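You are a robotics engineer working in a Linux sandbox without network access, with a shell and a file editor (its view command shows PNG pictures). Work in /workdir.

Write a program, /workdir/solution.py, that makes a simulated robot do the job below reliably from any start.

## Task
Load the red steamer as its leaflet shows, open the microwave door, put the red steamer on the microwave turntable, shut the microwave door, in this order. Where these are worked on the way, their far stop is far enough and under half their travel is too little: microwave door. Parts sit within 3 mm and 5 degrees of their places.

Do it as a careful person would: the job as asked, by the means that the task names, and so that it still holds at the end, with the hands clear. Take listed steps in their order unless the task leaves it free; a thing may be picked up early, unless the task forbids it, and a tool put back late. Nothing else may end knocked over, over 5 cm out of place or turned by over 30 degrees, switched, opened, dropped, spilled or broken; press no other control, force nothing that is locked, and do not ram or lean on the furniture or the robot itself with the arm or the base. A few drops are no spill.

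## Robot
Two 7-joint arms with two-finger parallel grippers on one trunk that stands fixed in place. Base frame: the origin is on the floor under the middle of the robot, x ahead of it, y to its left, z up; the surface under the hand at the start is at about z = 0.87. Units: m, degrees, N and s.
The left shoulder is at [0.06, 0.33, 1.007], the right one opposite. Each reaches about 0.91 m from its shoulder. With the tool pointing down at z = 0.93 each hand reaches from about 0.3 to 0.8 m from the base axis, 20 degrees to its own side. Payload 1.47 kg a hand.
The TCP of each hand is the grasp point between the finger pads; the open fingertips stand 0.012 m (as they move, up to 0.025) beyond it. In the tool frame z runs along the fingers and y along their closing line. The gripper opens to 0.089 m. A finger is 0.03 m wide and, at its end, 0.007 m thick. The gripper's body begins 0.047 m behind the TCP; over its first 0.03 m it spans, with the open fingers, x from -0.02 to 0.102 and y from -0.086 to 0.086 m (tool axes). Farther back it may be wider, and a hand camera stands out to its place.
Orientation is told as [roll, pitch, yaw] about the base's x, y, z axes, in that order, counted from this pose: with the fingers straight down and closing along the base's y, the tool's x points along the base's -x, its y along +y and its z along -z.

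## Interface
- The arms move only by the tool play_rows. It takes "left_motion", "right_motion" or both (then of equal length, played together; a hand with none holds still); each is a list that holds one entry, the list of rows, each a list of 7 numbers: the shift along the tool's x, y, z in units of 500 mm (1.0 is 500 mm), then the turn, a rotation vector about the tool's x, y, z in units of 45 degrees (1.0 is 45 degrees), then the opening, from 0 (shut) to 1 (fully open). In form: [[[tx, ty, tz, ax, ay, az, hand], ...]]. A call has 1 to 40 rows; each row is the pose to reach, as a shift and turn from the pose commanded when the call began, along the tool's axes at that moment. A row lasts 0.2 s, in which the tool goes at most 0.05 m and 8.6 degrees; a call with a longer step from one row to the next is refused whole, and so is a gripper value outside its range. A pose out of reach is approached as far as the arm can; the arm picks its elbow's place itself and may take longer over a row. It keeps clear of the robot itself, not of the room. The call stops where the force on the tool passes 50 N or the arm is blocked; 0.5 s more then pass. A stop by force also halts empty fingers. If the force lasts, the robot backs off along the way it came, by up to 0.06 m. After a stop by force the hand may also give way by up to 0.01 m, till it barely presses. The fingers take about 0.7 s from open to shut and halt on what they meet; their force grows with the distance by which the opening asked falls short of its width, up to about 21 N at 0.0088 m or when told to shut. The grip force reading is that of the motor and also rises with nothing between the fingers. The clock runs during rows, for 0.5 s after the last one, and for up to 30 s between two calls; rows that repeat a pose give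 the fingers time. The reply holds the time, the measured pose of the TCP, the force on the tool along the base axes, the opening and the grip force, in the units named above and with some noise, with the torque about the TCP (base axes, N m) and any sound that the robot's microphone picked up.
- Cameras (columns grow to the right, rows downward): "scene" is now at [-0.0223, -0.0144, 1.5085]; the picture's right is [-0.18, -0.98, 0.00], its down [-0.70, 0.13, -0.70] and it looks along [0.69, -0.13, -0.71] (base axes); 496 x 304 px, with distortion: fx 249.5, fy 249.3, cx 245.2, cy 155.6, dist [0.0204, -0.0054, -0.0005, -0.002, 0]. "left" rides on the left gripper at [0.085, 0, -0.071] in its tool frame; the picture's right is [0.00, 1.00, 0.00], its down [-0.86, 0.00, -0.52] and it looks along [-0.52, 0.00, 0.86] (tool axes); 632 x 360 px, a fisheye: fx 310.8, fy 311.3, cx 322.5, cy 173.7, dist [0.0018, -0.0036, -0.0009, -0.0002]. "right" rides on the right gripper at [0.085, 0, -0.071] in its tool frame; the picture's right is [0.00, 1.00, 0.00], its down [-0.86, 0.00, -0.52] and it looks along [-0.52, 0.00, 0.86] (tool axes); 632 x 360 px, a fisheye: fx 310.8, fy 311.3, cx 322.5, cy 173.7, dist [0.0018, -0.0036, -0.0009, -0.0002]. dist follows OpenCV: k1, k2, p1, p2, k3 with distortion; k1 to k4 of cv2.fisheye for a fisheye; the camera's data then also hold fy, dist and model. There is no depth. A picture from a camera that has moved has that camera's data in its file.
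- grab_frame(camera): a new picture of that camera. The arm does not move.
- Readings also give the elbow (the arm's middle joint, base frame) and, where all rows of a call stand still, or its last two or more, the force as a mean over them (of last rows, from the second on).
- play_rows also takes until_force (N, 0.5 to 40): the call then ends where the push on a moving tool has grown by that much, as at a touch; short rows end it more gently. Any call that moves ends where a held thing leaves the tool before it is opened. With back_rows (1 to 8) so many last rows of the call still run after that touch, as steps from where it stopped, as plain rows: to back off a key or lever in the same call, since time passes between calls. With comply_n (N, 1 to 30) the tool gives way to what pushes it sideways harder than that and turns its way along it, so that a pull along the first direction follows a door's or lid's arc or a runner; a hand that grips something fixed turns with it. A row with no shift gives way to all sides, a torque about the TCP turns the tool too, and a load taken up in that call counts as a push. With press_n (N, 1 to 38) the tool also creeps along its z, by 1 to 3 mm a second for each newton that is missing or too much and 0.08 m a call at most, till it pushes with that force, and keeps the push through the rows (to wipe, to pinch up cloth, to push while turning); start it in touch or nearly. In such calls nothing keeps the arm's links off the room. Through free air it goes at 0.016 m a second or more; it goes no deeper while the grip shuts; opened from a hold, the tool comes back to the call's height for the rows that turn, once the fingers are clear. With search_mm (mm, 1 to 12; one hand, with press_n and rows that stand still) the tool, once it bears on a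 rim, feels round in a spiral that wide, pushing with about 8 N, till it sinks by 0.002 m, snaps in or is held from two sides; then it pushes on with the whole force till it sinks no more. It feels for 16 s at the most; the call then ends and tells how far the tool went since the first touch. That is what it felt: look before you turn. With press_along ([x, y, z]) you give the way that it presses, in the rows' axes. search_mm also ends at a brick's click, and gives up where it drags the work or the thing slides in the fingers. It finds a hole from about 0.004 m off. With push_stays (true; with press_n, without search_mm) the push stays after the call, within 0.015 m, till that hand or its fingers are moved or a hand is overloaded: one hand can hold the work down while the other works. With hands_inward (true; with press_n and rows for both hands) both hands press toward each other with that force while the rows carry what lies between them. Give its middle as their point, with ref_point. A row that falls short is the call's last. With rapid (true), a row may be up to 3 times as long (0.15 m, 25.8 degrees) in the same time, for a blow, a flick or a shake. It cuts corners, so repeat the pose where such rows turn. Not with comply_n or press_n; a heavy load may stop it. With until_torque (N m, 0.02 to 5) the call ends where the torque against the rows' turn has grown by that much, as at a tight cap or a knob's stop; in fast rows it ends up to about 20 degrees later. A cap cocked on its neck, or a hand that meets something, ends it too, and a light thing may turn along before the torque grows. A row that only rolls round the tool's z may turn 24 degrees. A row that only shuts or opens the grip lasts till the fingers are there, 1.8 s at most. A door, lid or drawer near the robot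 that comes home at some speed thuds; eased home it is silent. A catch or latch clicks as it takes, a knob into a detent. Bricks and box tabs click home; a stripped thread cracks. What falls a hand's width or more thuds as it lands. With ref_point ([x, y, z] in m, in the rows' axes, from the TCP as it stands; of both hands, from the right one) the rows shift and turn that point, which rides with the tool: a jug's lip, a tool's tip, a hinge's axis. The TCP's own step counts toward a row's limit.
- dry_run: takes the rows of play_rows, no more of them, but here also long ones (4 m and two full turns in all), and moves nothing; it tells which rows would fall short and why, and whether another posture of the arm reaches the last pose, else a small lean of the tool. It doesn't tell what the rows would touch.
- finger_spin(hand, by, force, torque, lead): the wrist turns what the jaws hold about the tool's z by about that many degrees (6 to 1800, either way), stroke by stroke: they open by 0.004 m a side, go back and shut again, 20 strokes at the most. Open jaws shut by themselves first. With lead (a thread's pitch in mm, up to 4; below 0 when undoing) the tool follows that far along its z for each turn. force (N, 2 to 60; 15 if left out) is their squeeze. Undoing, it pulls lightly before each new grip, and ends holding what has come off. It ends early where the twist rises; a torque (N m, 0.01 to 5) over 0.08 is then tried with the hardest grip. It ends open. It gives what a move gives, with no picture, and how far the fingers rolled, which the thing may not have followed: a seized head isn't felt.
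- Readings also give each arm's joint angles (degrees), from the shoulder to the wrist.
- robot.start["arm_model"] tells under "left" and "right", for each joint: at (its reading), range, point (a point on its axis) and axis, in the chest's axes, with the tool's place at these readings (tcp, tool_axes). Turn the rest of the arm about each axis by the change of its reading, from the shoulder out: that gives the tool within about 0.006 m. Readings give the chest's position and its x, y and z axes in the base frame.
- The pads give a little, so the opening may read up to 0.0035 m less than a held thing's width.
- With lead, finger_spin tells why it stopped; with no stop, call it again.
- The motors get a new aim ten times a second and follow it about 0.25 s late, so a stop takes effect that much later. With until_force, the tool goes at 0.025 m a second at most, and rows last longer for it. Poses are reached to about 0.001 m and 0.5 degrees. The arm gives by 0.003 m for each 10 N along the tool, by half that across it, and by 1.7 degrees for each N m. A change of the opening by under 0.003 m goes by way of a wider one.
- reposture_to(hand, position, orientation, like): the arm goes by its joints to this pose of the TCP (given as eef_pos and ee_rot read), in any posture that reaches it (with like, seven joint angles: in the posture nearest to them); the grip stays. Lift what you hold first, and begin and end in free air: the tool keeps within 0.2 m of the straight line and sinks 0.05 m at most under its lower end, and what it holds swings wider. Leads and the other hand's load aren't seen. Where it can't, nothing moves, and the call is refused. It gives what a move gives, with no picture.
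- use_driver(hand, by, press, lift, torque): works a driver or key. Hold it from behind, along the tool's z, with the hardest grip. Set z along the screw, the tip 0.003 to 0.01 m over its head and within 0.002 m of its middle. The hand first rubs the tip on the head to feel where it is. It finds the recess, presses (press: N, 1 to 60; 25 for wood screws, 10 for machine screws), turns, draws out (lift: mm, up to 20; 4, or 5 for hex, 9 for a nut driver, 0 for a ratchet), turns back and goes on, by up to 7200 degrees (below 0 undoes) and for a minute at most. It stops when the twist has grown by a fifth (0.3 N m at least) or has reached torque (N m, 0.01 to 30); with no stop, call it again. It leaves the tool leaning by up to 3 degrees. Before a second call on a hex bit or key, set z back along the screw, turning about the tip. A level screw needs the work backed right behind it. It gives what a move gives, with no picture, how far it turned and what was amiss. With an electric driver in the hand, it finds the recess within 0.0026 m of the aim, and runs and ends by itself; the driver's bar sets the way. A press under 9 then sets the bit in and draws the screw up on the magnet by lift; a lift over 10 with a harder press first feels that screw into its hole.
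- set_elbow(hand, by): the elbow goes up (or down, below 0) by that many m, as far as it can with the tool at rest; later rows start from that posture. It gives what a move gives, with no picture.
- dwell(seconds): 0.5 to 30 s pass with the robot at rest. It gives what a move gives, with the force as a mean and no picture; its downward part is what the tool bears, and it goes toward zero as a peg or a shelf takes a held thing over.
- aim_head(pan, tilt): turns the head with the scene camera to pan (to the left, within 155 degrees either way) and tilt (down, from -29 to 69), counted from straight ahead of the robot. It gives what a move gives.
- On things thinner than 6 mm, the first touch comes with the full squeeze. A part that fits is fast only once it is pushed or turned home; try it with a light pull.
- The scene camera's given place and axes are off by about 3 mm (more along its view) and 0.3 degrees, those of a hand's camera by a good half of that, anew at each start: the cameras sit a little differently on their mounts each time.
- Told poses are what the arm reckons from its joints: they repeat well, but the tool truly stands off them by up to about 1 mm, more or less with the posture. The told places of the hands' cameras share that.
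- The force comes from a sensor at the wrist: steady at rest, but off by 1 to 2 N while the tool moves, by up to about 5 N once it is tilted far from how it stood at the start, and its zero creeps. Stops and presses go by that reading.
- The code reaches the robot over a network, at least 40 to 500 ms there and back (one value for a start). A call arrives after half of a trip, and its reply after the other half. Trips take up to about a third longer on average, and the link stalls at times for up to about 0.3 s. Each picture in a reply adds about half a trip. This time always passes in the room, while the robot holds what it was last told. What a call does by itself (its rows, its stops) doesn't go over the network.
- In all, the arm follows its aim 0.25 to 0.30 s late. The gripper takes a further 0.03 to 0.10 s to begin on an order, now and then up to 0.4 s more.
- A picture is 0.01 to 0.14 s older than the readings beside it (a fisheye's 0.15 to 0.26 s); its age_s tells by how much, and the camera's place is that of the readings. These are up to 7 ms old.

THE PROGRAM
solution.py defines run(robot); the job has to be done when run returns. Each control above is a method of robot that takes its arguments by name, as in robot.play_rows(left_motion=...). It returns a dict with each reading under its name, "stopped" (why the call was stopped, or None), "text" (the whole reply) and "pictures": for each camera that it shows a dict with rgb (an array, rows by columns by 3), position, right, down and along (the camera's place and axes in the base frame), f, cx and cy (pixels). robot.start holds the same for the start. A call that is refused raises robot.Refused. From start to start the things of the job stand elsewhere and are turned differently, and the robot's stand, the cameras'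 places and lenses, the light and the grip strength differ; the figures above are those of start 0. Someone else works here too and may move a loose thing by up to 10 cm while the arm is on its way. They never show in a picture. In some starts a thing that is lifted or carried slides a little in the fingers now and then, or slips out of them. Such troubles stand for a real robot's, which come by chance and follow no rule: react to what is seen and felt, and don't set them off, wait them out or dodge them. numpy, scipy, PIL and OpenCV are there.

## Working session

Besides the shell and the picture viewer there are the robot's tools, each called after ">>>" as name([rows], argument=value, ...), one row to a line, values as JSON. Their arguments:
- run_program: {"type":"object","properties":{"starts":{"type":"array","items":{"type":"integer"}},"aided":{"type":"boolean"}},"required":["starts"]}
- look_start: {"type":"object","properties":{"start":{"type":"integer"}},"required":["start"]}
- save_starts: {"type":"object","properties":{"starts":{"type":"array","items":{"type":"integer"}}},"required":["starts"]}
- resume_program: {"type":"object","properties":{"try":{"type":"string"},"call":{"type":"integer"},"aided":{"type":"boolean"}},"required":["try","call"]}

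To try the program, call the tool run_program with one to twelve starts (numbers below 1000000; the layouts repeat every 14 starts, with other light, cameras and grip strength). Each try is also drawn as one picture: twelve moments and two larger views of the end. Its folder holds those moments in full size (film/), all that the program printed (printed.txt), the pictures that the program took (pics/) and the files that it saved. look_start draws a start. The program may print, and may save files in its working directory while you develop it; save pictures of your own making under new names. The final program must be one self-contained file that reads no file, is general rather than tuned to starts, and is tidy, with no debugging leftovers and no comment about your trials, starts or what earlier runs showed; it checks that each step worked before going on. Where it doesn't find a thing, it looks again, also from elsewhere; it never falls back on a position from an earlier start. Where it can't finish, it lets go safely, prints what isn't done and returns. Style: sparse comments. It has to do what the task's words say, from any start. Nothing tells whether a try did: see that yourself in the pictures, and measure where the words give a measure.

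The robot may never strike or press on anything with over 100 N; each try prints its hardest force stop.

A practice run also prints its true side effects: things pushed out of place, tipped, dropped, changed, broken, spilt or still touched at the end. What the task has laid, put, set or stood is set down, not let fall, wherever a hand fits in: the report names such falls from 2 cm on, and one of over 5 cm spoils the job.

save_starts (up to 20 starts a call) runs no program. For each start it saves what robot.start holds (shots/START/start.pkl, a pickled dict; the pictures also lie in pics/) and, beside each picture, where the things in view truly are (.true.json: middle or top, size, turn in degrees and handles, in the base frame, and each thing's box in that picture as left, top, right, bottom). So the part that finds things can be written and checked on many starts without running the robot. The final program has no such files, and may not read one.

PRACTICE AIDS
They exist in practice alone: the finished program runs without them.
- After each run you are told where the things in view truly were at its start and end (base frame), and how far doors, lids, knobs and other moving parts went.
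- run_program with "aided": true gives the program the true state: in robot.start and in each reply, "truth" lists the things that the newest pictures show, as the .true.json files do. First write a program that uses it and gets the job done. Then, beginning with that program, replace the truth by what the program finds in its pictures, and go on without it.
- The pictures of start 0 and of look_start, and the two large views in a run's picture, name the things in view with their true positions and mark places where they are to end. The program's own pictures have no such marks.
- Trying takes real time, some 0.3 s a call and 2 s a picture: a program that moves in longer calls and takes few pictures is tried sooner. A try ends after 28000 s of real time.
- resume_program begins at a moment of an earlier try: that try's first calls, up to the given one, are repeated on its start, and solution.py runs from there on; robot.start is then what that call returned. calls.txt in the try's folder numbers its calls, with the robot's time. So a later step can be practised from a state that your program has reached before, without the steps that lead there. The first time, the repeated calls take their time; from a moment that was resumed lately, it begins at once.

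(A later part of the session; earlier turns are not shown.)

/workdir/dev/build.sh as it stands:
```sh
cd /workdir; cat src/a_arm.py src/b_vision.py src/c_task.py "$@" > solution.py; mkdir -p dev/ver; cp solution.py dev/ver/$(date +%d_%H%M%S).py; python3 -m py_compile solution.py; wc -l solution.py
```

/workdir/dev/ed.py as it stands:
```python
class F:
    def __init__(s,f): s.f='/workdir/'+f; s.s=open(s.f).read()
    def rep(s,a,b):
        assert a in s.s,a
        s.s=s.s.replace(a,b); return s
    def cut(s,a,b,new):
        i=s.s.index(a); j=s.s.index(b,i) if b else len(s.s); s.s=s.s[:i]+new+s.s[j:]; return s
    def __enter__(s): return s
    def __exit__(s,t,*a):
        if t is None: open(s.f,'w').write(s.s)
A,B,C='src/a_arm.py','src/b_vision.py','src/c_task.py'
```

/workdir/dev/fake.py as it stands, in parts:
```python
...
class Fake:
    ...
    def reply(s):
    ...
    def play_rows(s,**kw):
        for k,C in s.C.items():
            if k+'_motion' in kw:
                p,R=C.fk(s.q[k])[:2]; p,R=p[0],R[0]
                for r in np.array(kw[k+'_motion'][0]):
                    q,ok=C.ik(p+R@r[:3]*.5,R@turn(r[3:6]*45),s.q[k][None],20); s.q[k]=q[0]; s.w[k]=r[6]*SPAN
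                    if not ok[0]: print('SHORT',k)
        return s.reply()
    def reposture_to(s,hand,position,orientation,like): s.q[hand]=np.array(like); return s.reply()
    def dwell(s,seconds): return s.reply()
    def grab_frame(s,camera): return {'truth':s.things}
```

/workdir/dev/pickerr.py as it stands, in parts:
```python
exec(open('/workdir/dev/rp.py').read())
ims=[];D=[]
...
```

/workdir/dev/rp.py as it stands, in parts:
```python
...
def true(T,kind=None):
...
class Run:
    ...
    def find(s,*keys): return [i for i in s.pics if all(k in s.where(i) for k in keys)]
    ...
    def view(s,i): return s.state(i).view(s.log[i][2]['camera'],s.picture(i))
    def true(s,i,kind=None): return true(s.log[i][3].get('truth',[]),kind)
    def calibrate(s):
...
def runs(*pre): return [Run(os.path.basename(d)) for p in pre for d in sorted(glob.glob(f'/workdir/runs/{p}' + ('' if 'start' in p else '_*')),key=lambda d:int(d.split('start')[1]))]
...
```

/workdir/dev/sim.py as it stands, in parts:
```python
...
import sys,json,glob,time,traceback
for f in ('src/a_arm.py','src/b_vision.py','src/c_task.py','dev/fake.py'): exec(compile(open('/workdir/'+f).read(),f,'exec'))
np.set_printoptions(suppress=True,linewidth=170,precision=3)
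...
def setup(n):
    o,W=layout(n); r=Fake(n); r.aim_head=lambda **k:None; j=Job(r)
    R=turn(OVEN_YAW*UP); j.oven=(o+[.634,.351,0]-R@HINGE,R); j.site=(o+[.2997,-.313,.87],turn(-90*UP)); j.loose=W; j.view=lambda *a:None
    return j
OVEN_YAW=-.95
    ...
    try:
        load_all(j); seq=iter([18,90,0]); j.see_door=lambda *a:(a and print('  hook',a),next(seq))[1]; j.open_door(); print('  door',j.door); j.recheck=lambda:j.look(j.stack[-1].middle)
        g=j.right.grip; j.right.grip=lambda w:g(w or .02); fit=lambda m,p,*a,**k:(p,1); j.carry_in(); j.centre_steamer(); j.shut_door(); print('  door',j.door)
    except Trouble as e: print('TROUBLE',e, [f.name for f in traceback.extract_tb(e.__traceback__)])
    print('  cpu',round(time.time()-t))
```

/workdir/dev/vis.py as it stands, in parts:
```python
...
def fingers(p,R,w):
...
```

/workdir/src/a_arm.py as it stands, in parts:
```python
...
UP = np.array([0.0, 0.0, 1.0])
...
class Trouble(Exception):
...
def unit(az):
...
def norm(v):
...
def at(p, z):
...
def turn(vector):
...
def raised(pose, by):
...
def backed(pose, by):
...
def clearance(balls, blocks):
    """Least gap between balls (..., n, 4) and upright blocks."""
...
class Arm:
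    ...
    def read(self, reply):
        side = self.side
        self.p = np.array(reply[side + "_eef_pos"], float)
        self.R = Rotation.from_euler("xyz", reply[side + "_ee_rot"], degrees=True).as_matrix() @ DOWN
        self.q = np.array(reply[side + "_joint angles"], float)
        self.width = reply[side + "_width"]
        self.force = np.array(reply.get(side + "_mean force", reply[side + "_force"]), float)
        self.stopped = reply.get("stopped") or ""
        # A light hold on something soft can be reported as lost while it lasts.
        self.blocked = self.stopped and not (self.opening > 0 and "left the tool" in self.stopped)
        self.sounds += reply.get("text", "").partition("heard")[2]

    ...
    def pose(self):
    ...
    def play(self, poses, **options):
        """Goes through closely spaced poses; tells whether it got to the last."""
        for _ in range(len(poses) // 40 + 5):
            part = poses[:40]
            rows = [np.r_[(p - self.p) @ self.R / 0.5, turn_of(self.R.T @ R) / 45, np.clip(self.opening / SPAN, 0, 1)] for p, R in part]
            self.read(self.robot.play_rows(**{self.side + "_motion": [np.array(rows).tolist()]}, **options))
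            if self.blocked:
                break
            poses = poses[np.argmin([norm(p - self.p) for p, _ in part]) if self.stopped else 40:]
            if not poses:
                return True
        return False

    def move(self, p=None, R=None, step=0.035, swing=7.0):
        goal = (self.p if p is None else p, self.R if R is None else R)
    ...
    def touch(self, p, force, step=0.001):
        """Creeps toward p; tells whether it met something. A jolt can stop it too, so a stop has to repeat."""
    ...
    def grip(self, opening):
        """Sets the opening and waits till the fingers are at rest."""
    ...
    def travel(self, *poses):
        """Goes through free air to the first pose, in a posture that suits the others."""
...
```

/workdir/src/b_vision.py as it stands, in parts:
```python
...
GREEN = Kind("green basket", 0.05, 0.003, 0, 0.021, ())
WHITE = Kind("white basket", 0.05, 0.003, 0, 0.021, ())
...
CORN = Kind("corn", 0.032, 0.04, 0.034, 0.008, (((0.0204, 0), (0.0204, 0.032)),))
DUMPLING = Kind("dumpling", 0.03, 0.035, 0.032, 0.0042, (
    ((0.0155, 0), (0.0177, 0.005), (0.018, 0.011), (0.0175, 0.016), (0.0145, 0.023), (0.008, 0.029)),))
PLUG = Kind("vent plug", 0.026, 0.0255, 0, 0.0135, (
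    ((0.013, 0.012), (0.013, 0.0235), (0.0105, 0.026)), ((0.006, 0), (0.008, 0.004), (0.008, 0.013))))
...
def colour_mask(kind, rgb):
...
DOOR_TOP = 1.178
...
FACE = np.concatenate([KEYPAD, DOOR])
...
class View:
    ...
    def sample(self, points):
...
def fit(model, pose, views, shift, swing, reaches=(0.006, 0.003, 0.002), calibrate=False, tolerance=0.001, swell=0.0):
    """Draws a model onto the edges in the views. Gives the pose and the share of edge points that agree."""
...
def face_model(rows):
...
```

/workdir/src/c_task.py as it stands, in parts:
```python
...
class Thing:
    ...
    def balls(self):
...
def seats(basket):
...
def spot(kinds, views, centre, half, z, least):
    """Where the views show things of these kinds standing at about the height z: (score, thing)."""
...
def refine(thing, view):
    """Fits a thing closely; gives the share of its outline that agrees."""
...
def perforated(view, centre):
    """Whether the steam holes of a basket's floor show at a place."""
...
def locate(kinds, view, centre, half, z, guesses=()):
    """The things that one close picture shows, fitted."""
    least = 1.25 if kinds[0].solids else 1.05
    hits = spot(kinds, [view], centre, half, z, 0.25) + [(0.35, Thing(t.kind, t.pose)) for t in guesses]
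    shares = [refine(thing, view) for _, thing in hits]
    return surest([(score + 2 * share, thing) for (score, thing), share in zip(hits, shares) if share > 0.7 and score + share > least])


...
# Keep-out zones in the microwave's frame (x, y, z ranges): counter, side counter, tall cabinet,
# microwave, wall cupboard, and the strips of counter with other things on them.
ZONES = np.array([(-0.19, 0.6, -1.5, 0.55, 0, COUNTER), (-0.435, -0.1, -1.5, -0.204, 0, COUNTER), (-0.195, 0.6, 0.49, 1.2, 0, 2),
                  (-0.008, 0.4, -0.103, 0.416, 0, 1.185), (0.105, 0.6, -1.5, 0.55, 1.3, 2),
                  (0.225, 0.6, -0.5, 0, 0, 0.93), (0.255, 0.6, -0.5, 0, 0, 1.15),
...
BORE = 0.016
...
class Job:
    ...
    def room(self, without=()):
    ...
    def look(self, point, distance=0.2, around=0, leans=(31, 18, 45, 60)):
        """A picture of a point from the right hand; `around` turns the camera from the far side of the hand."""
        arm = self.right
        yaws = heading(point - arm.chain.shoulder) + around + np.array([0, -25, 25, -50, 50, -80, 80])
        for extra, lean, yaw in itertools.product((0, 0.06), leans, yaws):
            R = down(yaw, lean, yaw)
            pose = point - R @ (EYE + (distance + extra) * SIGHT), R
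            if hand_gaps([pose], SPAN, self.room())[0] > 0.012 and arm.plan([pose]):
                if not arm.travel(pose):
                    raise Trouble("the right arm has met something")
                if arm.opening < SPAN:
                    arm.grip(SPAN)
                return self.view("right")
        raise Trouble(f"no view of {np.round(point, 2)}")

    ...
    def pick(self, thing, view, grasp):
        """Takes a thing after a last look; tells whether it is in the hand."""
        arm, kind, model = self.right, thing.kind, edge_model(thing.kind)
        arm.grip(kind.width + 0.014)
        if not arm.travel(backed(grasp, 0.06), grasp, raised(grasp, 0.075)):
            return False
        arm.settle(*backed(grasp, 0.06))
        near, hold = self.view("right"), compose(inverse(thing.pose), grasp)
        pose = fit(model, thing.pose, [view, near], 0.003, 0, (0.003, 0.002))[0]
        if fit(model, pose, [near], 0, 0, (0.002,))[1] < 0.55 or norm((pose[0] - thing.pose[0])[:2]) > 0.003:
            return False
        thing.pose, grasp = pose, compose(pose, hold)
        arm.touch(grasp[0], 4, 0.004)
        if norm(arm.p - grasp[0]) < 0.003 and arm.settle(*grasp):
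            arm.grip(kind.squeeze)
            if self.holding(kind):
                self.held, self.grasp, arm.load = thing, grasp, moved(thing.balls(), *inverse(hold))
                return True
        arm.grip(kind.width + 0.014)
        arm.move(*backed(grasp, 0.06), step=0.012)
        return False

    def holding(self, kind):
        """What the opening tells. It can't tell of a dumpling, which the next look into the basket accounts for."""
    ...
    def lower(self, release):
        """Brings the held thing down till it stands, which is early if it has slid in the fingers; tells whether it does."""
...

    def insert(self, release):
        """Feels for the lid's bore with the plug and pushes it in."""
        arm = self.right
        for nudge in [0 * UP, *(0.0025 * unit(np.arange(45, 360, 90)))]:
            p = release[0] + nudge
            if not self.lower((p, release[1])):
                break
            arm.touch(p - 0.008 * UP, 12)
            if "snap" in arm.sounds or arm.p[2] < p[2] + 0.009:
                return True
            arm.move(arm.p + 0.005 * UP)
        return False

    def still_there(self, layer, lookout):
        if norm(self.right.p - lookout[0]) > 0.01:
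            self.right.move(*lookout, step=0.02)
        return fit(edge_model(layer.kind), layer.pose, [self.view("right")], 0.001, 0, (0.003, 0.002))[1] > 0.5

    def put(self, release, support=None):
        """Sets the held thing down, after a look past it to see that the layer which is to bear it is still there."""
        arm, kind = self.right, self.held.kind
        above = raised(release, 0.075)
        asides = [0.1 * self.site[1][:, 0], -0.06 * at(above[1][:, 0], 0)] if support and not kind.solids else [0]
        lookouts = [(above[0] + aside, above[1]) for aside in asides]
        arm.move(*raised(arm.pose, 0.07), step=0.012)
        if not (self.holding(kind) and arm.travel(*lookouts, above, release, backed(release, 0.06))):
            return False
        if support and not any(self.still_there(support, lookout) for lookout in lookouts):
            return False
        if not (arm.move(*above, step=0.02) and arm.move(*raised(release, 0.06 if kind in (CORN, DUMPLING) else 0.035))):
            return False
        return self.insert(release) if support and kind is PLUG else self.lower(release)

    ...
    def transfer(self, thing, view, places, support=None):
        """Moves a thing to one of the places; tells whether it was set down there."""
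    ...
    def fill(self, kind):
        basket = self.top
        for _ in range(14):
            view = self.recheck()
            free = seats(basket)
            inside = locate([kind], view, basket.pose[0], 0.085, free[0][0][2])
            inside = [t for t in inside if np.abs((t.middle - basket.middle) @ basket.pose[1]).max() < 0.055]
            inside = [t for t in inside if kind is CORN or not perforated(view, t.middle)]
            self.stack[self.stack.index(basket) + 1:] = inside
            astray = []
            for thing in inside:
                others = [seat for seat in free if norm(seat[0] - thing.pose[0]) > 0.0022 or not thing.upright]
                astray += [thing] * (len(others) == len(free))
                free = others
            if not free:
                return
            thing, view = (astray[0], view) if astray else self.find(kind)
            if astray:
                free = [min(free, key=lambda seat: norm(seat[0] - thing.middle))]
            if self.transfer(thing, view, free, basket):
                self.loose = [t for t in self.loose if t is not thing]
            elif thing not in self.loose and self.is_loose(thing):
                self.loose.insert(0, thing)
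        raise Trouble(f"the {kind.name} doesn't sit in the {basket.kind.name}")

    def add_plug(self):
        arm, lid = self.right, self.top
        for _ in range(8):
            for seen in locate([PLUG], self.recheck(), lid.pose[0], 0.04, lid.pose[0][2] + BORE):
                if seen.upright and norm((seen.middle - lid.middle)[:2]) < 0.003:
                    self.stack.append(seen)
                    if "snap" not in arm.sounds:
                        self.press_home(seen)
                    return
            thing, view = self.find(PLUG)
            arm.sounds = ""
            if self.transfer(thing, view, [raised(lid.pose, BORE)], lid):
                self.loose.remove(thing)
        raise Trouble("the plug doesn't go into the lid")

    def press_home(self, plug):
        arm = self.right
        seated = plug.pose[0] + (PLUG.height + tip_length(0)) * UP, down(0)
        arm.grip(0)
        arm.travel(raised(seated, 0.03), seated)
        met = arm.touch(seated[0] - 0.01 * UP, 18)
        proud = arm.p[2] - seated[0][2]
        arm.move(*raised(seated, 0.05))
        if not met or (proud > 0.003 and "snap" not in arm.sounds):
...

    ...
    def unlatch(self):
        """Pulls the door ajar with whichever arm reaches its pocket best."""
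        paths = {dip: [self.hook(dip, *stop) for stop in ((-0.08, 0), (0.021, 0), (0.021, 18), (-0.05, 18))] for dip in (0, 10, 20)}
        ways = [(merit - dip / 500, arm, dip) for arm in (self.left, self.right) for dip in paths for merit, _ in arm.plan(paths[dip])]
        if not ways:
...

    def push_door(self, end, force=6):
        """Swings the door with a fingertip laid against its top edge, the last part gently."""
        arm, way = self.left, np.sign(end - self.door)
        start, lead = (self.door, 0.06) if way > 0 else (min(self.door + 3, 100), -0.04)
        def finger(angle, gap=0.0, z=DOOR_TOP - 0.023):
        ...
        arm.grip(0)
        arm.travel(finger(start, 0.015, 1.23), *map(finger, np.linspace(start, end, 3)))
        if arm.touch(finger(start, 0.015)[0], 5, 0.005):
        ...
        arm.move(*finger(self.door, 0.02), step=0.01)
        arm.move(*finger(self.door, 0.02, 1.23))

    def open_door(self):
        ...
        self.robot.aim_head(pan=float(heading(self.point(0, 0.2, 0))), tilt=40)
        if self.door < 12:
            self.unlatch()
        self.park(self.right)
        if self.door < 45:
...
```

View /workdir/dev/v/a.png

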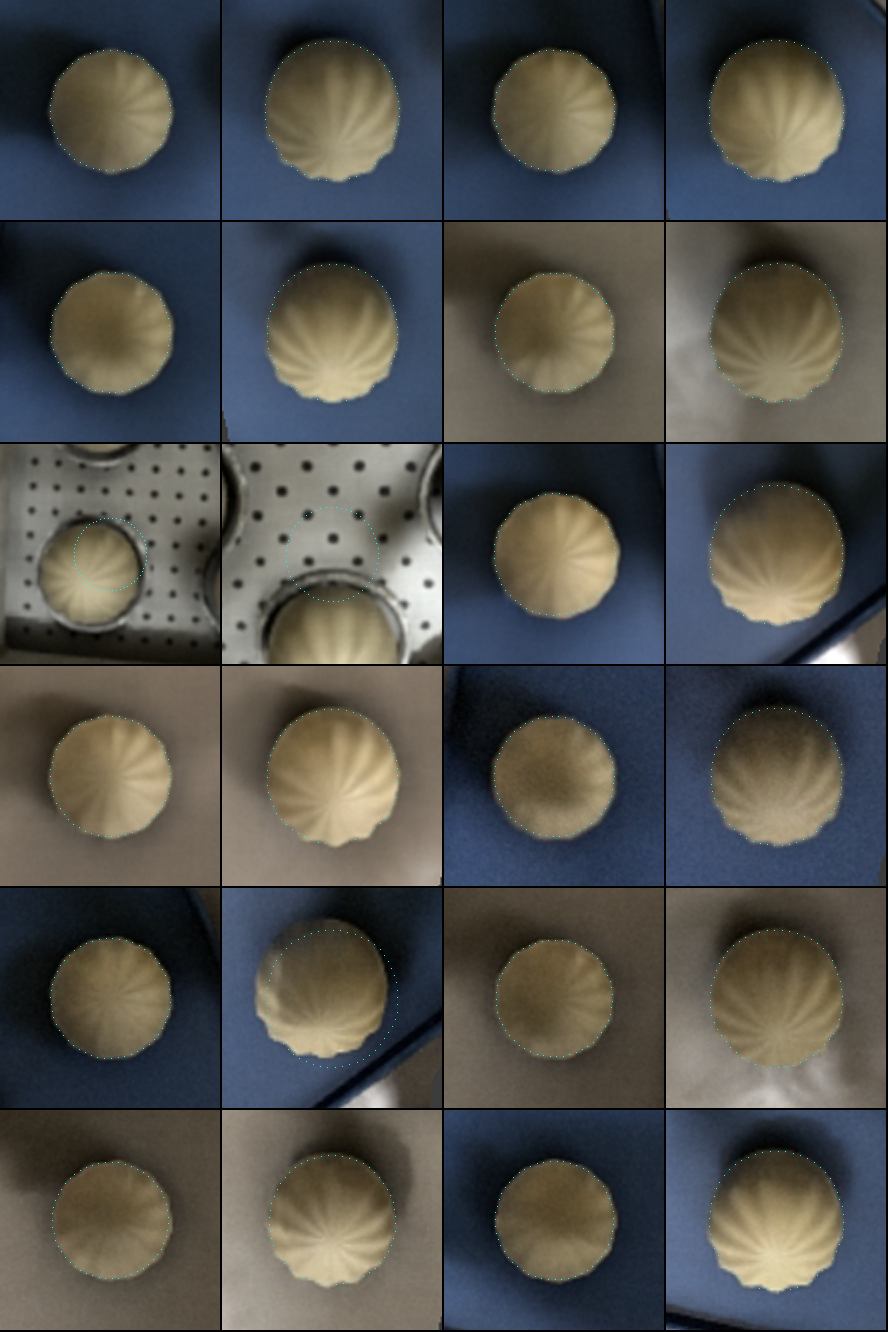

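```bash
cd /workdir; export OMP_NUM_THREADS=1; cat > /tmp/e.py <<'E'
exec(open('/workdir/dev/ed.py').read())
with F(A) as f:
    f.rep('''self.sounds += reply.get("text", "").partition("heard")[2]''','''self.sounds += reply.get("text", "").partition("heard")[2].partition("\\n")[0]''')
    f.rep('''                    return True
                if stops and self.blocked:
                    return False
''','''                    return
                if stops and self.stopped and "left the tool" not in self.stopped:
                    raise Trouble(f"the {self.side} arm has met something")
''')
with F(C) as f:
    f.rep('''# microwave, wall cupboard, and the strips''','''# microwave, wall cupboard, its handles, and the strips''')
    f.rep('''(0.105, 0.6, -1.5, 0.55, 1.3, 2),''','''(-0.025, 0.6, -0.4, 0.55, 1.395, 2.2), (-0.075, 0, -0.045, 0.075, 1.41, 2.2),''')
    f.rep('''                if not arm.travel(pose):
                    raise Trouble("the right arm has met something")
''','''                arm.travel(pose)
''')
    f.rep('''        if not arm.travel(backed(grasp, 0.06), grasp, raised(grasp, 0.075)):
            return False
''','''        arm.travel(backed(grasp, 0.06), grasp, raised(grasp, 0.075))
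''')
    f.rep('''0.003, 0, (0.003, 0.002))[0]
        if fit(model, pose, [near], 0, 0, (0.002,))[1] < 0.55 or norm((pose[0] - thing.pose[0])[:2]) > 0.003:''','''0.003, 0, (0.003, 0.002), swell=0.0002)[0]
        share = fit(model, pose, [near], 0, 0, (0.002,))[1]
        if share < (0.42 if kind.solids else 0.55) or norm((pose[0] - thing.pose[0])[:2]) > 0.003:''')
    f.cut('''    def insert(self, release):''','''    def still_there''','''    def insert(self, release):
        """Feels for the hollow that takes the held thing. A high touch all round means that it has slid in the fingers."""
        arm, (p, R) = self.right, release
        deep = p[2] + 0.0025
        for nudge in [0 * UP, *(0.002 * unit(np.array([0, 120, 240, 60, 180, 300])))]:
            arm.sounds = ""
            if not self.lower((p + nudge, R)):
                return False
            if "snap" in arm.sounds or arm.p[2] < deep:
                return True
            if not nudge.any():
                deep = max(deep, arm.p[2] - 0.002)
            arm.move(arm.p + 0.007 * UP)
        return self.lower(release) and (self.held.kind is not PLUG or arm.p[2] < p[2] + 0.009)

''')
    f.rep('''        if not (self.holding(kind) and arm.travel(*lookouts, above, release, backed(release, 0.06))):
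            return False
        if support and not any(self.still_there(support, lookout) for lookout in lookouts):
            return False
''','''        if self.holding(kind):
            arm.travel(*lookouts, above, release, backed(release, 0.06))
        if not self.holding(kind) or (support and not any(self.still_there(support, lookout) for lookout in lookouts)):
            return False
''')
    f.rep('''if support and kind is PLUG else''','''if support and kind in (CORN, PLUG) else''')
    f.rep('''                    if "snap" not in arm.sounds:
                        self.press_home(seen)''','''                    if "snap" not in arm.sounds.rpartition("pop")[2]:
                        self.press_home(seen)''')
    f.rep('''        arm.grip(0)
        arm.travel(raised(seated, 0.03), seated)
        met = arm.touch(seated[0] - 0.01 * UP, 18)''','''        arm.grip(0)
        arm.travel(raised(seated, 0.03), seated)
        arm.sounds = ""
        met = arm.touch(seated[0] - 0.01 * UP, 12)''')
    f.rep('''            arm.sounds = ""
            if self.transfer(thing, view, [raised(lid.pose, BORE)], lid):''','''            if self.transfer(thing, view, [raised(lid.pose, BORE)], lid):''')
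    f.rep('dip / 500','dip / 1000')
    f.rep('''        if self.door < 12:
            self.unlatch()''','''        if self.door < 12:
            fit(face_model(FACE), self.oven, [self.view("scene")], 0, 0, (0.014, 0.008, 0.008), calibrate=True, tolerance=0.004)
            self.unlatch()''')
    f.rep('''finger(start, 0.015, 1.23)''','''finger(start, 0.015, clear)''').rep('''finger(self.door, 0.02, 1.23)''','''finger(self.door, 0.02, clear)''')
    f.rep('''        arm, way = self.left, np.sign(end - self.door)''','''        arm, way, clear = self.left, np.sign(end - self.door), DOOR_TOP + 0.032''')
E
python3 /tmp/e.py; cat > /tmp/a.py <<'E'
exec(open('/workdir/dev/rp.py').read())
ims=[]
for r in runs('026'):
    try: r.calibrate()
    except Exception: continue
    for i in r.find('fill','recheck'):
        Bs=[t for t in r.true(i) if t.kind in (GREEN,WHITE)]; B=max(Bs,key=lambda t:t.pose[0][2]); kind=CORN if B.kind is GREEN else DUMPLING
        v=r.view(i); refine(B,v); B.pose=(at(B.pose[0],.894 if kind is CORN else .938),turn(B.yaw*UP)); out=[]
        for s in seats(B):
            T=[t for t in r.true(i,kind) if norm(t.pose[0]-s[0])<.008]
            t=Thing(kind,s); sh=refine(t,v); per=perforated(v,t.middle)
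            ring=t.middle+.012*unit(np.arange(0,360,15.))+.01*UP; cm=colour_mask(kind,v.sample(ring[None])).mean()
            out.append((len(T),round(sh,2),int(per),int(t.upright),round(cm,1),round(norm((t.middle-s[0])[:2])*1000,1)))
        print(r.name[9:],i,kind.name[:3],' | '.join(' '.join(map(str,o)) for o in out))
E
python3 /tmp/a.py > /tmp/o.txt; grep dum /tmp/o.txt; grep cor /tmp/o.txt | head -20
```

```text
98 254 dum 0 0.66 1 1 1.0 0.7 | 0 0.64 1 1 1.0 0.8 | 0 0.64 1 1 1.0 1.0 | 0 0.79 1 1 1.0 1.3
98 282 dum 1 0.95 0 1 1.0 1.3 | 0 0.7 1 1 1.0 1.1 | 0 0.64 1 1 1.0 1.1 | 0 0.73 1 1 1.0 1.2
98 308 dum 1 0.95 0 1 1.0 1.4 | 0 0.7 1 1 1.0 1.2 | 0 0.71 1 1 1.0 1.3 | 1 1.0 0 1 1.0 0.7
98 337 dum 1 0.89 0 1 1.0 1.4 | 0 0.64 1 1 1.0 1.0 | 1 0.96 0 1 1.0 0.7 | 1 1.0 0 1 1.0 0.8
98 365 dum 1 0.98 0 1 1.0 1.4 | 1 0.96 0 1 1.0 0.6 | 1 0.96 0 1 1.0 0.5 | 1 1.0 0 1 1.0 0.9
99 242 dum 0 0.61 1 1 1.0 0.8 | 0 0.64 1 1 1.0 1.6 | 0 0.77 1 1 1.0 1.7 | 0 0.7 1 1 1.0 1.2
99 270 dum 0 0.62 1 1 1.0 1.2 | 0 0.71 1 1 1.0 1.6 | 0 0.61 1 1 1.0 0.8 | 1 0.96 0 1 1.0 1.9
99 298 dum 0 0.77 1 1 1.0 1.3 | 0 0.66 1 1 1.0 1.4 | 1 0.98 0 1 1.0 0.3 | 1 0.98 0 1 1.0 1.9
99 326 dum 0 0.68 1 1 1.0 1.1 | 1 1.0 0 1 1.0 0.8 | 1 0.98 0 1 1.0 0.4 | 1 0.93 0 1 1.0 1.7
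99 357 dum 1 0.98 0 1 1.0 1.0 | 1 0.98 0 1 1.0 0.8 | 1 0.98 0 1 1.0 0.4 | 1 1.0 0 1 1.0 1.9
100 250 dum 0 0.57 1 1 1.0 0.8 | 0 0.64 1 1 1.0 1.3 | 0 0.64 1 1 1.0 1.1 | 0 0.59 1 1 1.0 0.5
100 277 dum 0 0.7 1 1 1.0 0.9 | 0 0.57 1 1 1.0 1.2 | 0 0.64 1 1 1.0 1.2 | 1 0.98 0 1 1.0 1.3
100 306 dum 0 0.68 1 1 1.0 0.9 | 0 0.66 1 1 1.0 1.1 | 1 1.0 0 1 1.0 2.2 | 1 1.0 0 1 1.0 1.2
100 334 dum 0 0.62 1 1 1.0 1.1 | 1 0.98 0 1 1.0 1.0 | 1 1.0 0 1 1.0 2.1 | 1 0.98 0 1 1.0 1.3
100 365 dum 1 0.88 0 1 1.0 2.6 | 1 1.0 0 1 1.0 1.0 | 1 1.0 0 1 1.0 2.1 | 1 0.98 0 1 1.0 1.2
100 391 dum 1 0.91 0 1 1.0 0.3 | 1 0.96 0 1 1.0 0.9 | 1 1.0 0 1 1.0 2.1 | 1 0.98 0 1 1.0 1.2
100 420 dum 1 0.93 0 1 1.0 0.4 | 1 0.98 0 1 1.0 1.0 | 1 1.0 0 1 1.0 2.1 | 1 1.0 0 1 1.0 1.4
101 277 dum 0 0.64 1 1 1.0 1.4 | 0 0.68 1 1 1.0 1.0 | 0 0.64 1 1 0.9 1.0 | 0 0.61 1 1 1.0 0.8
101 307 dum 0 0.77 1 1 1.0 1.5 | 0 0.7 1 1 1.0 1.2 | 0 0.68 1 1 1.0 1.1 | 1 1.0 0 1 1.0 0.8
101 334 dum 0 0.71 1 1 1.0 1.4 | 0 0.62 1 1 1.0 1.3 | 1 1.0 0 1 1.0 1.2 | 1 1.0 0 1 1.0 0.4
101 363 dum 0 0.62 1 1 1.0 1.2 | 1 0.95 0 1 1.0 1.1 | 1 1.0 0 1 1.0 1.1 | 1 1.0 0 1 1.0 0.5
101 391 dum 1 0.95 0 1 1.0 0.5 | 1 0.95 0 1 1.0 1.2 | 1 1.0 0 1 1.0 1.0 | 1 1.0 0 1 1.0 0.7
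102 275 dum 0 0.71 1 1 1.0 1.2 | 0 0.71 1 1 1.0 1.3 | 0 0.66 1 1 1.0 1.3 | 0 0.62 1 1 1.0 1.8
102 303 dum 0 0.73 1 1 1.0 1.3 | 0 0.62 1 1 1.0 1.3 | 1 1.0 0 1 1.0 0.4 | 0 0.8 1 1 1.0 2.6
102 331 dum 1 1.0 0 1 1.0 1.0 | 0 0.62 1 1 1.0 1.3 | 1 0.98 0 1 1.0 0.4 | 0 0.71 1 1 1.0 2.4
102 358 dum 1 1.0 0 1 1.0 0.9 | 0 0.62 1 1 1.0 1.6 | 1 1.0 0 1 1.0 0.3 | 1 1.0 0 1 1.0 2.0
102 387 dum 1 0.98 0 1 1.0 0.9 | 1 0.98 0 1 1.0 1.1 | 1 1.0 0 1 1.0 0.3 | 1 1.0 0 1 1.0 2.1
104 276 dum 0 0.7 1 1 1.0 1.1 | 0 0.68 1 1 1.0 0.6 | 0 0.73 1 1 1.0 1.3 | 0 0.66 1 1 1.0 1.5
104 305 dum 0 0.64 1 1 1.0 1.1 | 0 0.68 1 1 1.0 1.0 | 0 0.75 1 1 1.0 1.2 | 1 0.93 0 1 1.0 0.4
104 334 dum 0 0.48 1 1 1.0 0.9 | 1 0.96 0 1 1.0 1.0 | 0 0.61 1 1 1.0 1.2 | 1 0.93 0 1 1.0 0.5
104 361 dum 1 1.0 0 1 1.0 0.7 | 1 0.91 0 1 1.0 0.9 | 0 0.66 1 1 1.0 0.9 | 1 0.96 0 1 1.0 0.5
104 390 dum 1 1.0 0 1 1.0 0.7 | 1 0.96 0 1 1.0 0.9 | 1 0.91 0 1 1.0 0.5 | 1 0.96 0 1 1.0 0.5
104 454 dum 1 1.0 0 1 1.0 0.8 | 1 0.98 0 1 1.0 0.9 | 1 0.89 0 1 1.0 0.3 | 1 0.96 0 1 1.0 0.5
105 252 dum 0 0.68 1 1 1.0 1.1 | 0 0.68 1 1 1.0 1.0 | 0 0.66 1 1 1.0 1.1 | 0 0.62 1 1 1.0 0.8
105 280 dum 0 0.73 1 1 1.0 1.3 | 0 0.77 1 1 1.0 1.2 | 0 0.55 1 1 1.0 0.3 | 1 1.0 0 1 1.0 0.8
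105 309 dum 0 0.61 1 1 1.0 1.5 | 1 0.95 0 1 1.0 0.7 | 0 0.59 1 1 1.0 0.7 | 1 1.0 0 1 1.0 0.8
105 339 dum 1 0.93 0 1 1.0 0.3 | 1 0.95 0 1 1.0 0.7 | 0 0.5 1 1 1.0 0.4 | 1 1.0 0 1 1.0 0.8
105 368 dum 1 0.95 0 1 1.0 0.3 | 1 0.98 0 1 1.0 0.7 | 1 1.0 0 1 1.0 0.9 | 1 1.0 0 1 1.0 0.7
108 259 dum 0 0.64 1 1 1.0 1.1 | 0 0.7 1 1 1.0 1.3 | 0 0.71 1 1 1.0 1.5 | 0 0.77 1 1 1.0 1.3
108 287 dum 0 0.73 1 1 1.0 1.1 | 0 0.66 1 1 1.0 1.4 | 0 0.77 1 1 1.0 1.7 | 1 0.98 0 1 1.0 0.8
108 315 dum 0 0.79 1 1 1.0 1.0 | 0 0.57 1 1 0.9 1.3 | 1 1.0 0 1 1.0 0.7 | 1 0.95 0 1 1.0 0.7
108 344 dum 0 0.71 1 1 1.0 1.2 | 1 0.91 0 1 1.0 0.6 | 1 1.0 0 1 1.0 0.7 | 1 0.98 0 1 1.0 0.8
108 373 dum 1 0.95 0 1 1.0 1.0 | 1 0.96 0 1 1.0 0.6 | 1 1.0 0 1 1.0 0.8 | 1 1.0 0 1 1.0 0.8
109 253 dum 0 0.79 1 1 1.0 1.2 | 0 0.75 1 1 1.0 1.2 | 0 0.55 1 1 1.0 0.6 | 0 0.71 1 1 1.0 1.0
109 281 dum 0 0.73 1 1 1.0 1.2 | 0 0.66 1 1 1.0 1.0 | 0 0.59 1 1 1.0 1.0 | 1 1.0 0 1 1.0 0.8
109 309 dum 0 0.71 1 1 1.0 1.3 | 0 0.62 1 1 1.0 1.1 | 1 1.0 0 1 1.0 0.9 | 1 1.0 0 1 1.0 0.8
109 338 dum 0 0.71 1 1 1.0 1.2 | 1 1.0 0 1 1.0 1.6 | 1 1.0 0 1 1.0 0.9 | 1 1.0 0 1 1.0 0.8
109 368 dum 1 0.98 0 1 1.0 0.8 | 1 0.95 0 1 1.0 1.5 | 1 1.0 0 1 1.0 0.9 | 1 1.0 0 1 1.0 0.7
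110 315 dum 0 0.68 1 1 1.0 1.1 | 0 0.66 1 1 1.0 1.1 | 0 0.66 1 1 1.0 1.1 | 0 0.73 1 1 1.0 1.1
110 344 dum 0 0.68 1 1 1.0 1.1 | 1 0.96 0 1 1.0 0.4 | 0 0.62 1 1 1.0 0.6 | 0 0.7 1 1 1.0 1.2
110 371 dum 0 0.66 1 1 1.0 1.1 | 1 0.98 0 1 1.0 0.4 | 0 0.54 1 1 1.0 0.6 | 1 0.98 0 1 1.0 0.4
110 401 dum 0 0.71 1 1 1.0 1.2 | 1 0.98 0 1 1.0 0.2 | 1 0.98 0 1 1.0 0.9 | 1 0.91 0 1 1.0 0.4
110 429 dum 1 0.98 0 1 1.0 0.8 | 1 0.96 0 1 1.0 0.3 | 1 1.0 0 1 1.0 0.9 | 1 0.96 0 1 1.0 0.4
111 257 dum 0 0.75 1 1 1.0 1.1 | 0 0.77 1 1 1.0 1.1 | 0 0.59 1 1 1.0 0.9 | 0 0.77 1 1 1.0 1.1
111 284 dum 0 0.75 1 1 1.0 1.0 | 1 0.96 0 1 1.0 0.6 | 0 0.5 1 1 1.0 0.5 | 0 0.62 1 1 1.0 0.6
111 314 dum 0 0.75 1 1 1.0 0.8 | 1 0.98 0 1 1.0 0.4 | 0 0.66 1 1 1.0 0.7 | 1 1.0 0 1 1.0 0.2
111 344 dum 1 0.95 0 1 1.0 0.8 | 1 0.96 0 1 1.0 0.3 | 0 0.59 1 1 1.0 0.6 | 1 1.0 0 1 1.0 0.4
111 372 dum 1 0.95 0 1 1.0 0.7 | 1 0.96 0 1 1.0 0.2 | 1 1.0 0 1 1.0 1.3 | 1 1.0 0 1 1.0 0.3
98 104 cor 0 0.04 1 1 0.0 0.6 | 0 0.03 1 1 0.0 0.3 | 0 0.0 1 1 0.0 0.3 | 0 0.1 1 1 0.0 1.8
98 133 cor 0 0.14 1 1 0.0 2.4 | 0 0.04 1 1 0.0 1.1 | 0 0.03 0 1 0.0 1.0 | 1 1.0 0 1 0.5 1.1
98 161 cor 0 0.2 1 1 0.0 2.9 | 1 0.9 0 1 0.5 0.5 | 0 0.07 1 1 0.0 1.9 | 1 1.0 0 1 0.5 1.3
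98 190 cor 0 0.2 1 1 0.0 3.3 | 1 0.91 0 1 0.5 0.7 | 1 0.94 0 1 0.6 0.9 | 1 1.0 0 1 0.5 1.2
98 218 cor 1 0.94 0 1 0.5 0.4 | 1 0.94 0 1 0.5 0.5 | 1 0.91 0 1 0.6 0.9 | 1 1.0 0 1 0.5 1.1
99 96 cor 0 0.07 1 1 0.0 2.0 | 0 0.11 1 1 0.0 2.1 | 0 0.04 1 1 0.0 0.7 | 0 0.07 1 1 0.0 0.7
99 126 cor 1 1.0 0 1 0.5 1.3 | 0 0.0 1 1 0.0 1.0 | 0 0.06 1 1 0.0 1.9 | 0 0.0 1 1 0.0 0.5
99 154 cor 1 1.0 0 1 0.5 1.3 | 0 0.04 1 1 0.0 0.8 | 0 0.07 1 1 0.0 1.3 | 1 0.94 0 1 0.5 1.2
99 182 cor 1 1.0 0 1 0.5 1.3 | 0 0.04 1 1 0.0 0.4 | 1 0.94 0 1 0.5 0.2 | 1 0.93 0 1 0.5 1.2
99 210 cor 1 1.0 0 1 0.5 1.1 | 1 0.97 0 1 0.4 0.1 | 1 0.93 0 1 0.5 0.3 | 1 0.94 0 1 0.5 1.3
100 103 cor 0 0.07 1 1 0.0 1.6 | 0 0.0 1 1 0.0 1.9 | 0 0.0 1 1 0.0 2.1 | 0 0.03 1 1 0.0 2.0
100 132 cor 0 0.01 1 1 0.0 2.3 | 0 0.0 1 1 0.0 1.3 | 1 1.0 0 1 0.5 0.3 | 0 0.0 1 1 0.0 1.6
100 159 cor 1 0.89 0 1 0.5 1.0 | 0 0.01 1 1 0.0 1.3 | 1 1.0 0 1 0.5 0.4 | 0 0.01 1 1 0.0 1.6
100 188 cor 1 0.94 0 1 0.5 1.0 | 1 0.97 0 1 0.5 0.7 | 1 1.0 0 1 0.5 0.3 | 0 0.01 1 1 0.0 1.5
100 215 cor 1 1.0 0 1 0.5 1.0 | 1 0.9 0 1 0.5 0.7 | 1 1.0 0 1 0.5 0.2 | 1 1.0 0 1 0.5 0.9
101 109 cor 0 0.0 1 1 0.0 0.4 | 0 0.0 1 1 0.0 0.3 | 0 0.0 1 1 0.0 0.7 | 0 0.0 1 1 0.0 0.7
101 137 cor 1 1.0 0 1 0.5 0.3 | 0 0.01 1 1 0.0 0.7 | 0 0.0 1 1 0.0 1.1 | 0 0.0 1 1 0.0 0.2
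101 164 cor 1 1.0 0 1 0.5 0.4 | 0 0.0 1 1 0.0 0.5 | 1 0.97 0 1 0.5 0.8 | 0 0.0 1 1 0.0 0.2
101 192 cor 1 1.0 0 1 0.5 0.4 | 0 0.0 1 1 0.0 1.2 | 1 0.97 0 1 0.5 0.9 | 1 0.97 0 1 0.5 0.9
101 221 cor 1 0.99 0 1 0.5 0.4 | 1 1.0 0 1 0.4 0.4 | 1 1.0 0 1 0.5 0.9 | 1 1.0 0 1 0.5 0.9
```

```bash
cd /workdir; export OMP_NUM_THREADS=1; cat > /tmp/e.py <<'E'
exec(open('/workdir/dev/ed.py').read())
with F(C) as f:
    f.rep('''    least = 1.25 if kinds[0].solids else 1.05
    hits = spot(kinds, [view], centre, half, z, 0.25) + [(0.35, Thing(t.kind, t.pose)) for t in guesses]''','''    least, credit = (1.25, 0.45) if kinds[0].solids else (1.05, 0.35)
    hits = spot(kinds, [view], centre, half, z, 0.25) + [(credit, Thing(t.kind, t.pose)) for t in guesses]''')
    f.rep('''0.085, free[0][0][2])''','''0.085, free[0][0][2], [Thing(kind, seat) for seat in free])''')
with F('dev/fake.py') as f:
    f.rep('''                    if not ok[0]: print('SHORT',k)
''','''                    if not ok[0]: print('SHORT',k)
                    if hasattr(s,'job'):
                        g=clearance(np.concatenate(C.balls(q,s.w[k]),1),s.job.room()[4:6])[0]
                        if g<s.least[0]: s.least=(round(g,3),k,[f.name for f in traceback.extract_stack()][1:-2])
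''')
with F('dev/sim.py') as f:
    f.rep('''j.view=lambda *a:None
''','''j.view=lambda *a:None; r.job=j; r.least=(1,)
''')
    f.rep("j.open_door();","fit=lambda m,p,*a,**k:(p,1); j.open_door();")
    f.rep("print('  cpu',round(time.time()-t))","print('  cpu',round(time.time()-t),'cupboard',j.robot.least)")
E
python3 /tmp/e.py; grep -n "ZONES = " -A6 src/c_task.py; (python3 dev/sim.py 0 1 2 3 4 5 6 > /tmp/s1.txt 2>&1 &  python3 dev/sim.py 7 8 9 10 11 12 13 > /tmp/s2.txt 2>&1; wait); cat /tmp/s1.txt /tmp/s2.txt | grep -v direct
```

```text
156:ZONES = np.array([(-0.19, 0.6, -1.5, 0.55, 0, COUNTER), (-0.435, -0.1, -1.5, -0.204, 0, COUNTER), (-0.195, 0.6, 0.49, 1.2, 0, 2),
157-                  (-0.008, 0.4, -0.103, 0.416, 0, 1.185), (-0.025, 0.6, -0.4, 0.55, 1.395, 2.2), (-0.075, 0, -0.045, 0.075, 1.41, 2.2),
158-                  (0.225, 0.6, -0.5, 0, 0, 0.93), (0.255, 0.6, -0.5, 0, 0, 1.15),
159-                  (-0.115, -0.022, -0.6, -0.44, 0, 0.97), (-0.105, 0.6, -1.5, -0.58, 0, 0.97), (-0.03, 0.2, -0.6, -0.47, 0, 0.895),
160-                  (0.15, 0.6, -1.5, -0.48, 0, 1.15), (-0.1, 0.6, -1.5, -0.9, 0, 1.15)])
161-SURVEY = [(-0.1, -0.12), (0.05, -0.22), (0.05, -0.42), (-0.11, -0.42), (-0.11, -0.26), (-0.27, -0.33), (-0.27, -0.58), (-0.27, -0.82)]
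162-SIGHT = np.array([-0.517, 0.0, 0.856])
layout 0
  hook ('right',)
  door 100.0
  door 0
  cpu 29 cupboard (np.float64(0.022), 'left', ['open_door', 'push_door', 'touch'])
layout 1
  hook ('right',)
  door 100.0
  door 0
  cpu 24 cupboard (np.float64(0.022), 'left', ['open_door', 'push_door', 'touch'])
layout 2
  hook ('right',)
  door 100.0
  door 0
  cpu 30 cupboard (np.float64(0.022), 'left', ['open_door', 'push_door', 'touch'])
layout 3
  hook ('left',)
  door 100.0
  door 0
  cpu 27 cupboard (np.float64(0.022), 'left', ['open_door', 'push_door', 'touch'])
layout 4
  hook ('right',)
  door 100.0
  door 0
  cpu 31 cupboard (np.float64(0.022), 'left', ['open_door', 'push_door', 'touch'])
layout 5
  hook ('left',)
  door 100.0
  door 0
  cpu 24 cupboard (np.float64(0.022), 'left', ['open_door', 'push_door', 'touch'])
layout 6
  hook ('left',)
  door 100.0
  door 0
  cpu 25 cupboard (np.float64(0.022), 'left', ['open_door', 'push_door', 'touch'])
layout 7
  hook ('left',)
  door 100.0
  door 0
  cpu 22 cupboard (np.float64(0.022), 'left', ['open_door', 'push_door', 'touch'])
layout 8
  hook ('left',)
  door 100.0
  door 0
  cpu 27 cupboard (np.float64(0.022), 'left', ['open_door', 'push_door', 'touch'])
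layout 9
  hook ('right',)
  door 100.0
  door 0
  cpu 30 cupboard (np.float64(0.022), 'left', ['open_door', 'push_door', 'touch'])
layout 10
  hook ('right',)
  door 100.0
  door 0
  cpu 24 cupboard (np.float64(0.022), 'left', ['open_door', 'push_door', 'touch'])
layout 11
  hook ('right',)
  door 100.0
  door 0
  cpu 30 cupboard (np.float64(0.022), 'left', ['open_door', 'push_door', 'touch'])
layout 12
   vent plug spare0 [ 0.43  -0.336  0.883] lean 30 gaps 0.0218 0.0429 yaw 180 30 cpu 0.1
  hook ('right',)
  door 100.0
  door 0
  cpu 25 cupboard (np.float64(0.022), 'left', ['open_door', 'push_door', 'touch'])
layout 13
  hook ('left',)
  door 100.0
  door 0
  cpu 24 cupboard (np.float64(0.022), 'left', ['open_door', 'push_door', 'touch'])
```

```bash
cd /workdir; sh dev/build.sh dev/wrap.py
```

```text
1452 solution.py
```

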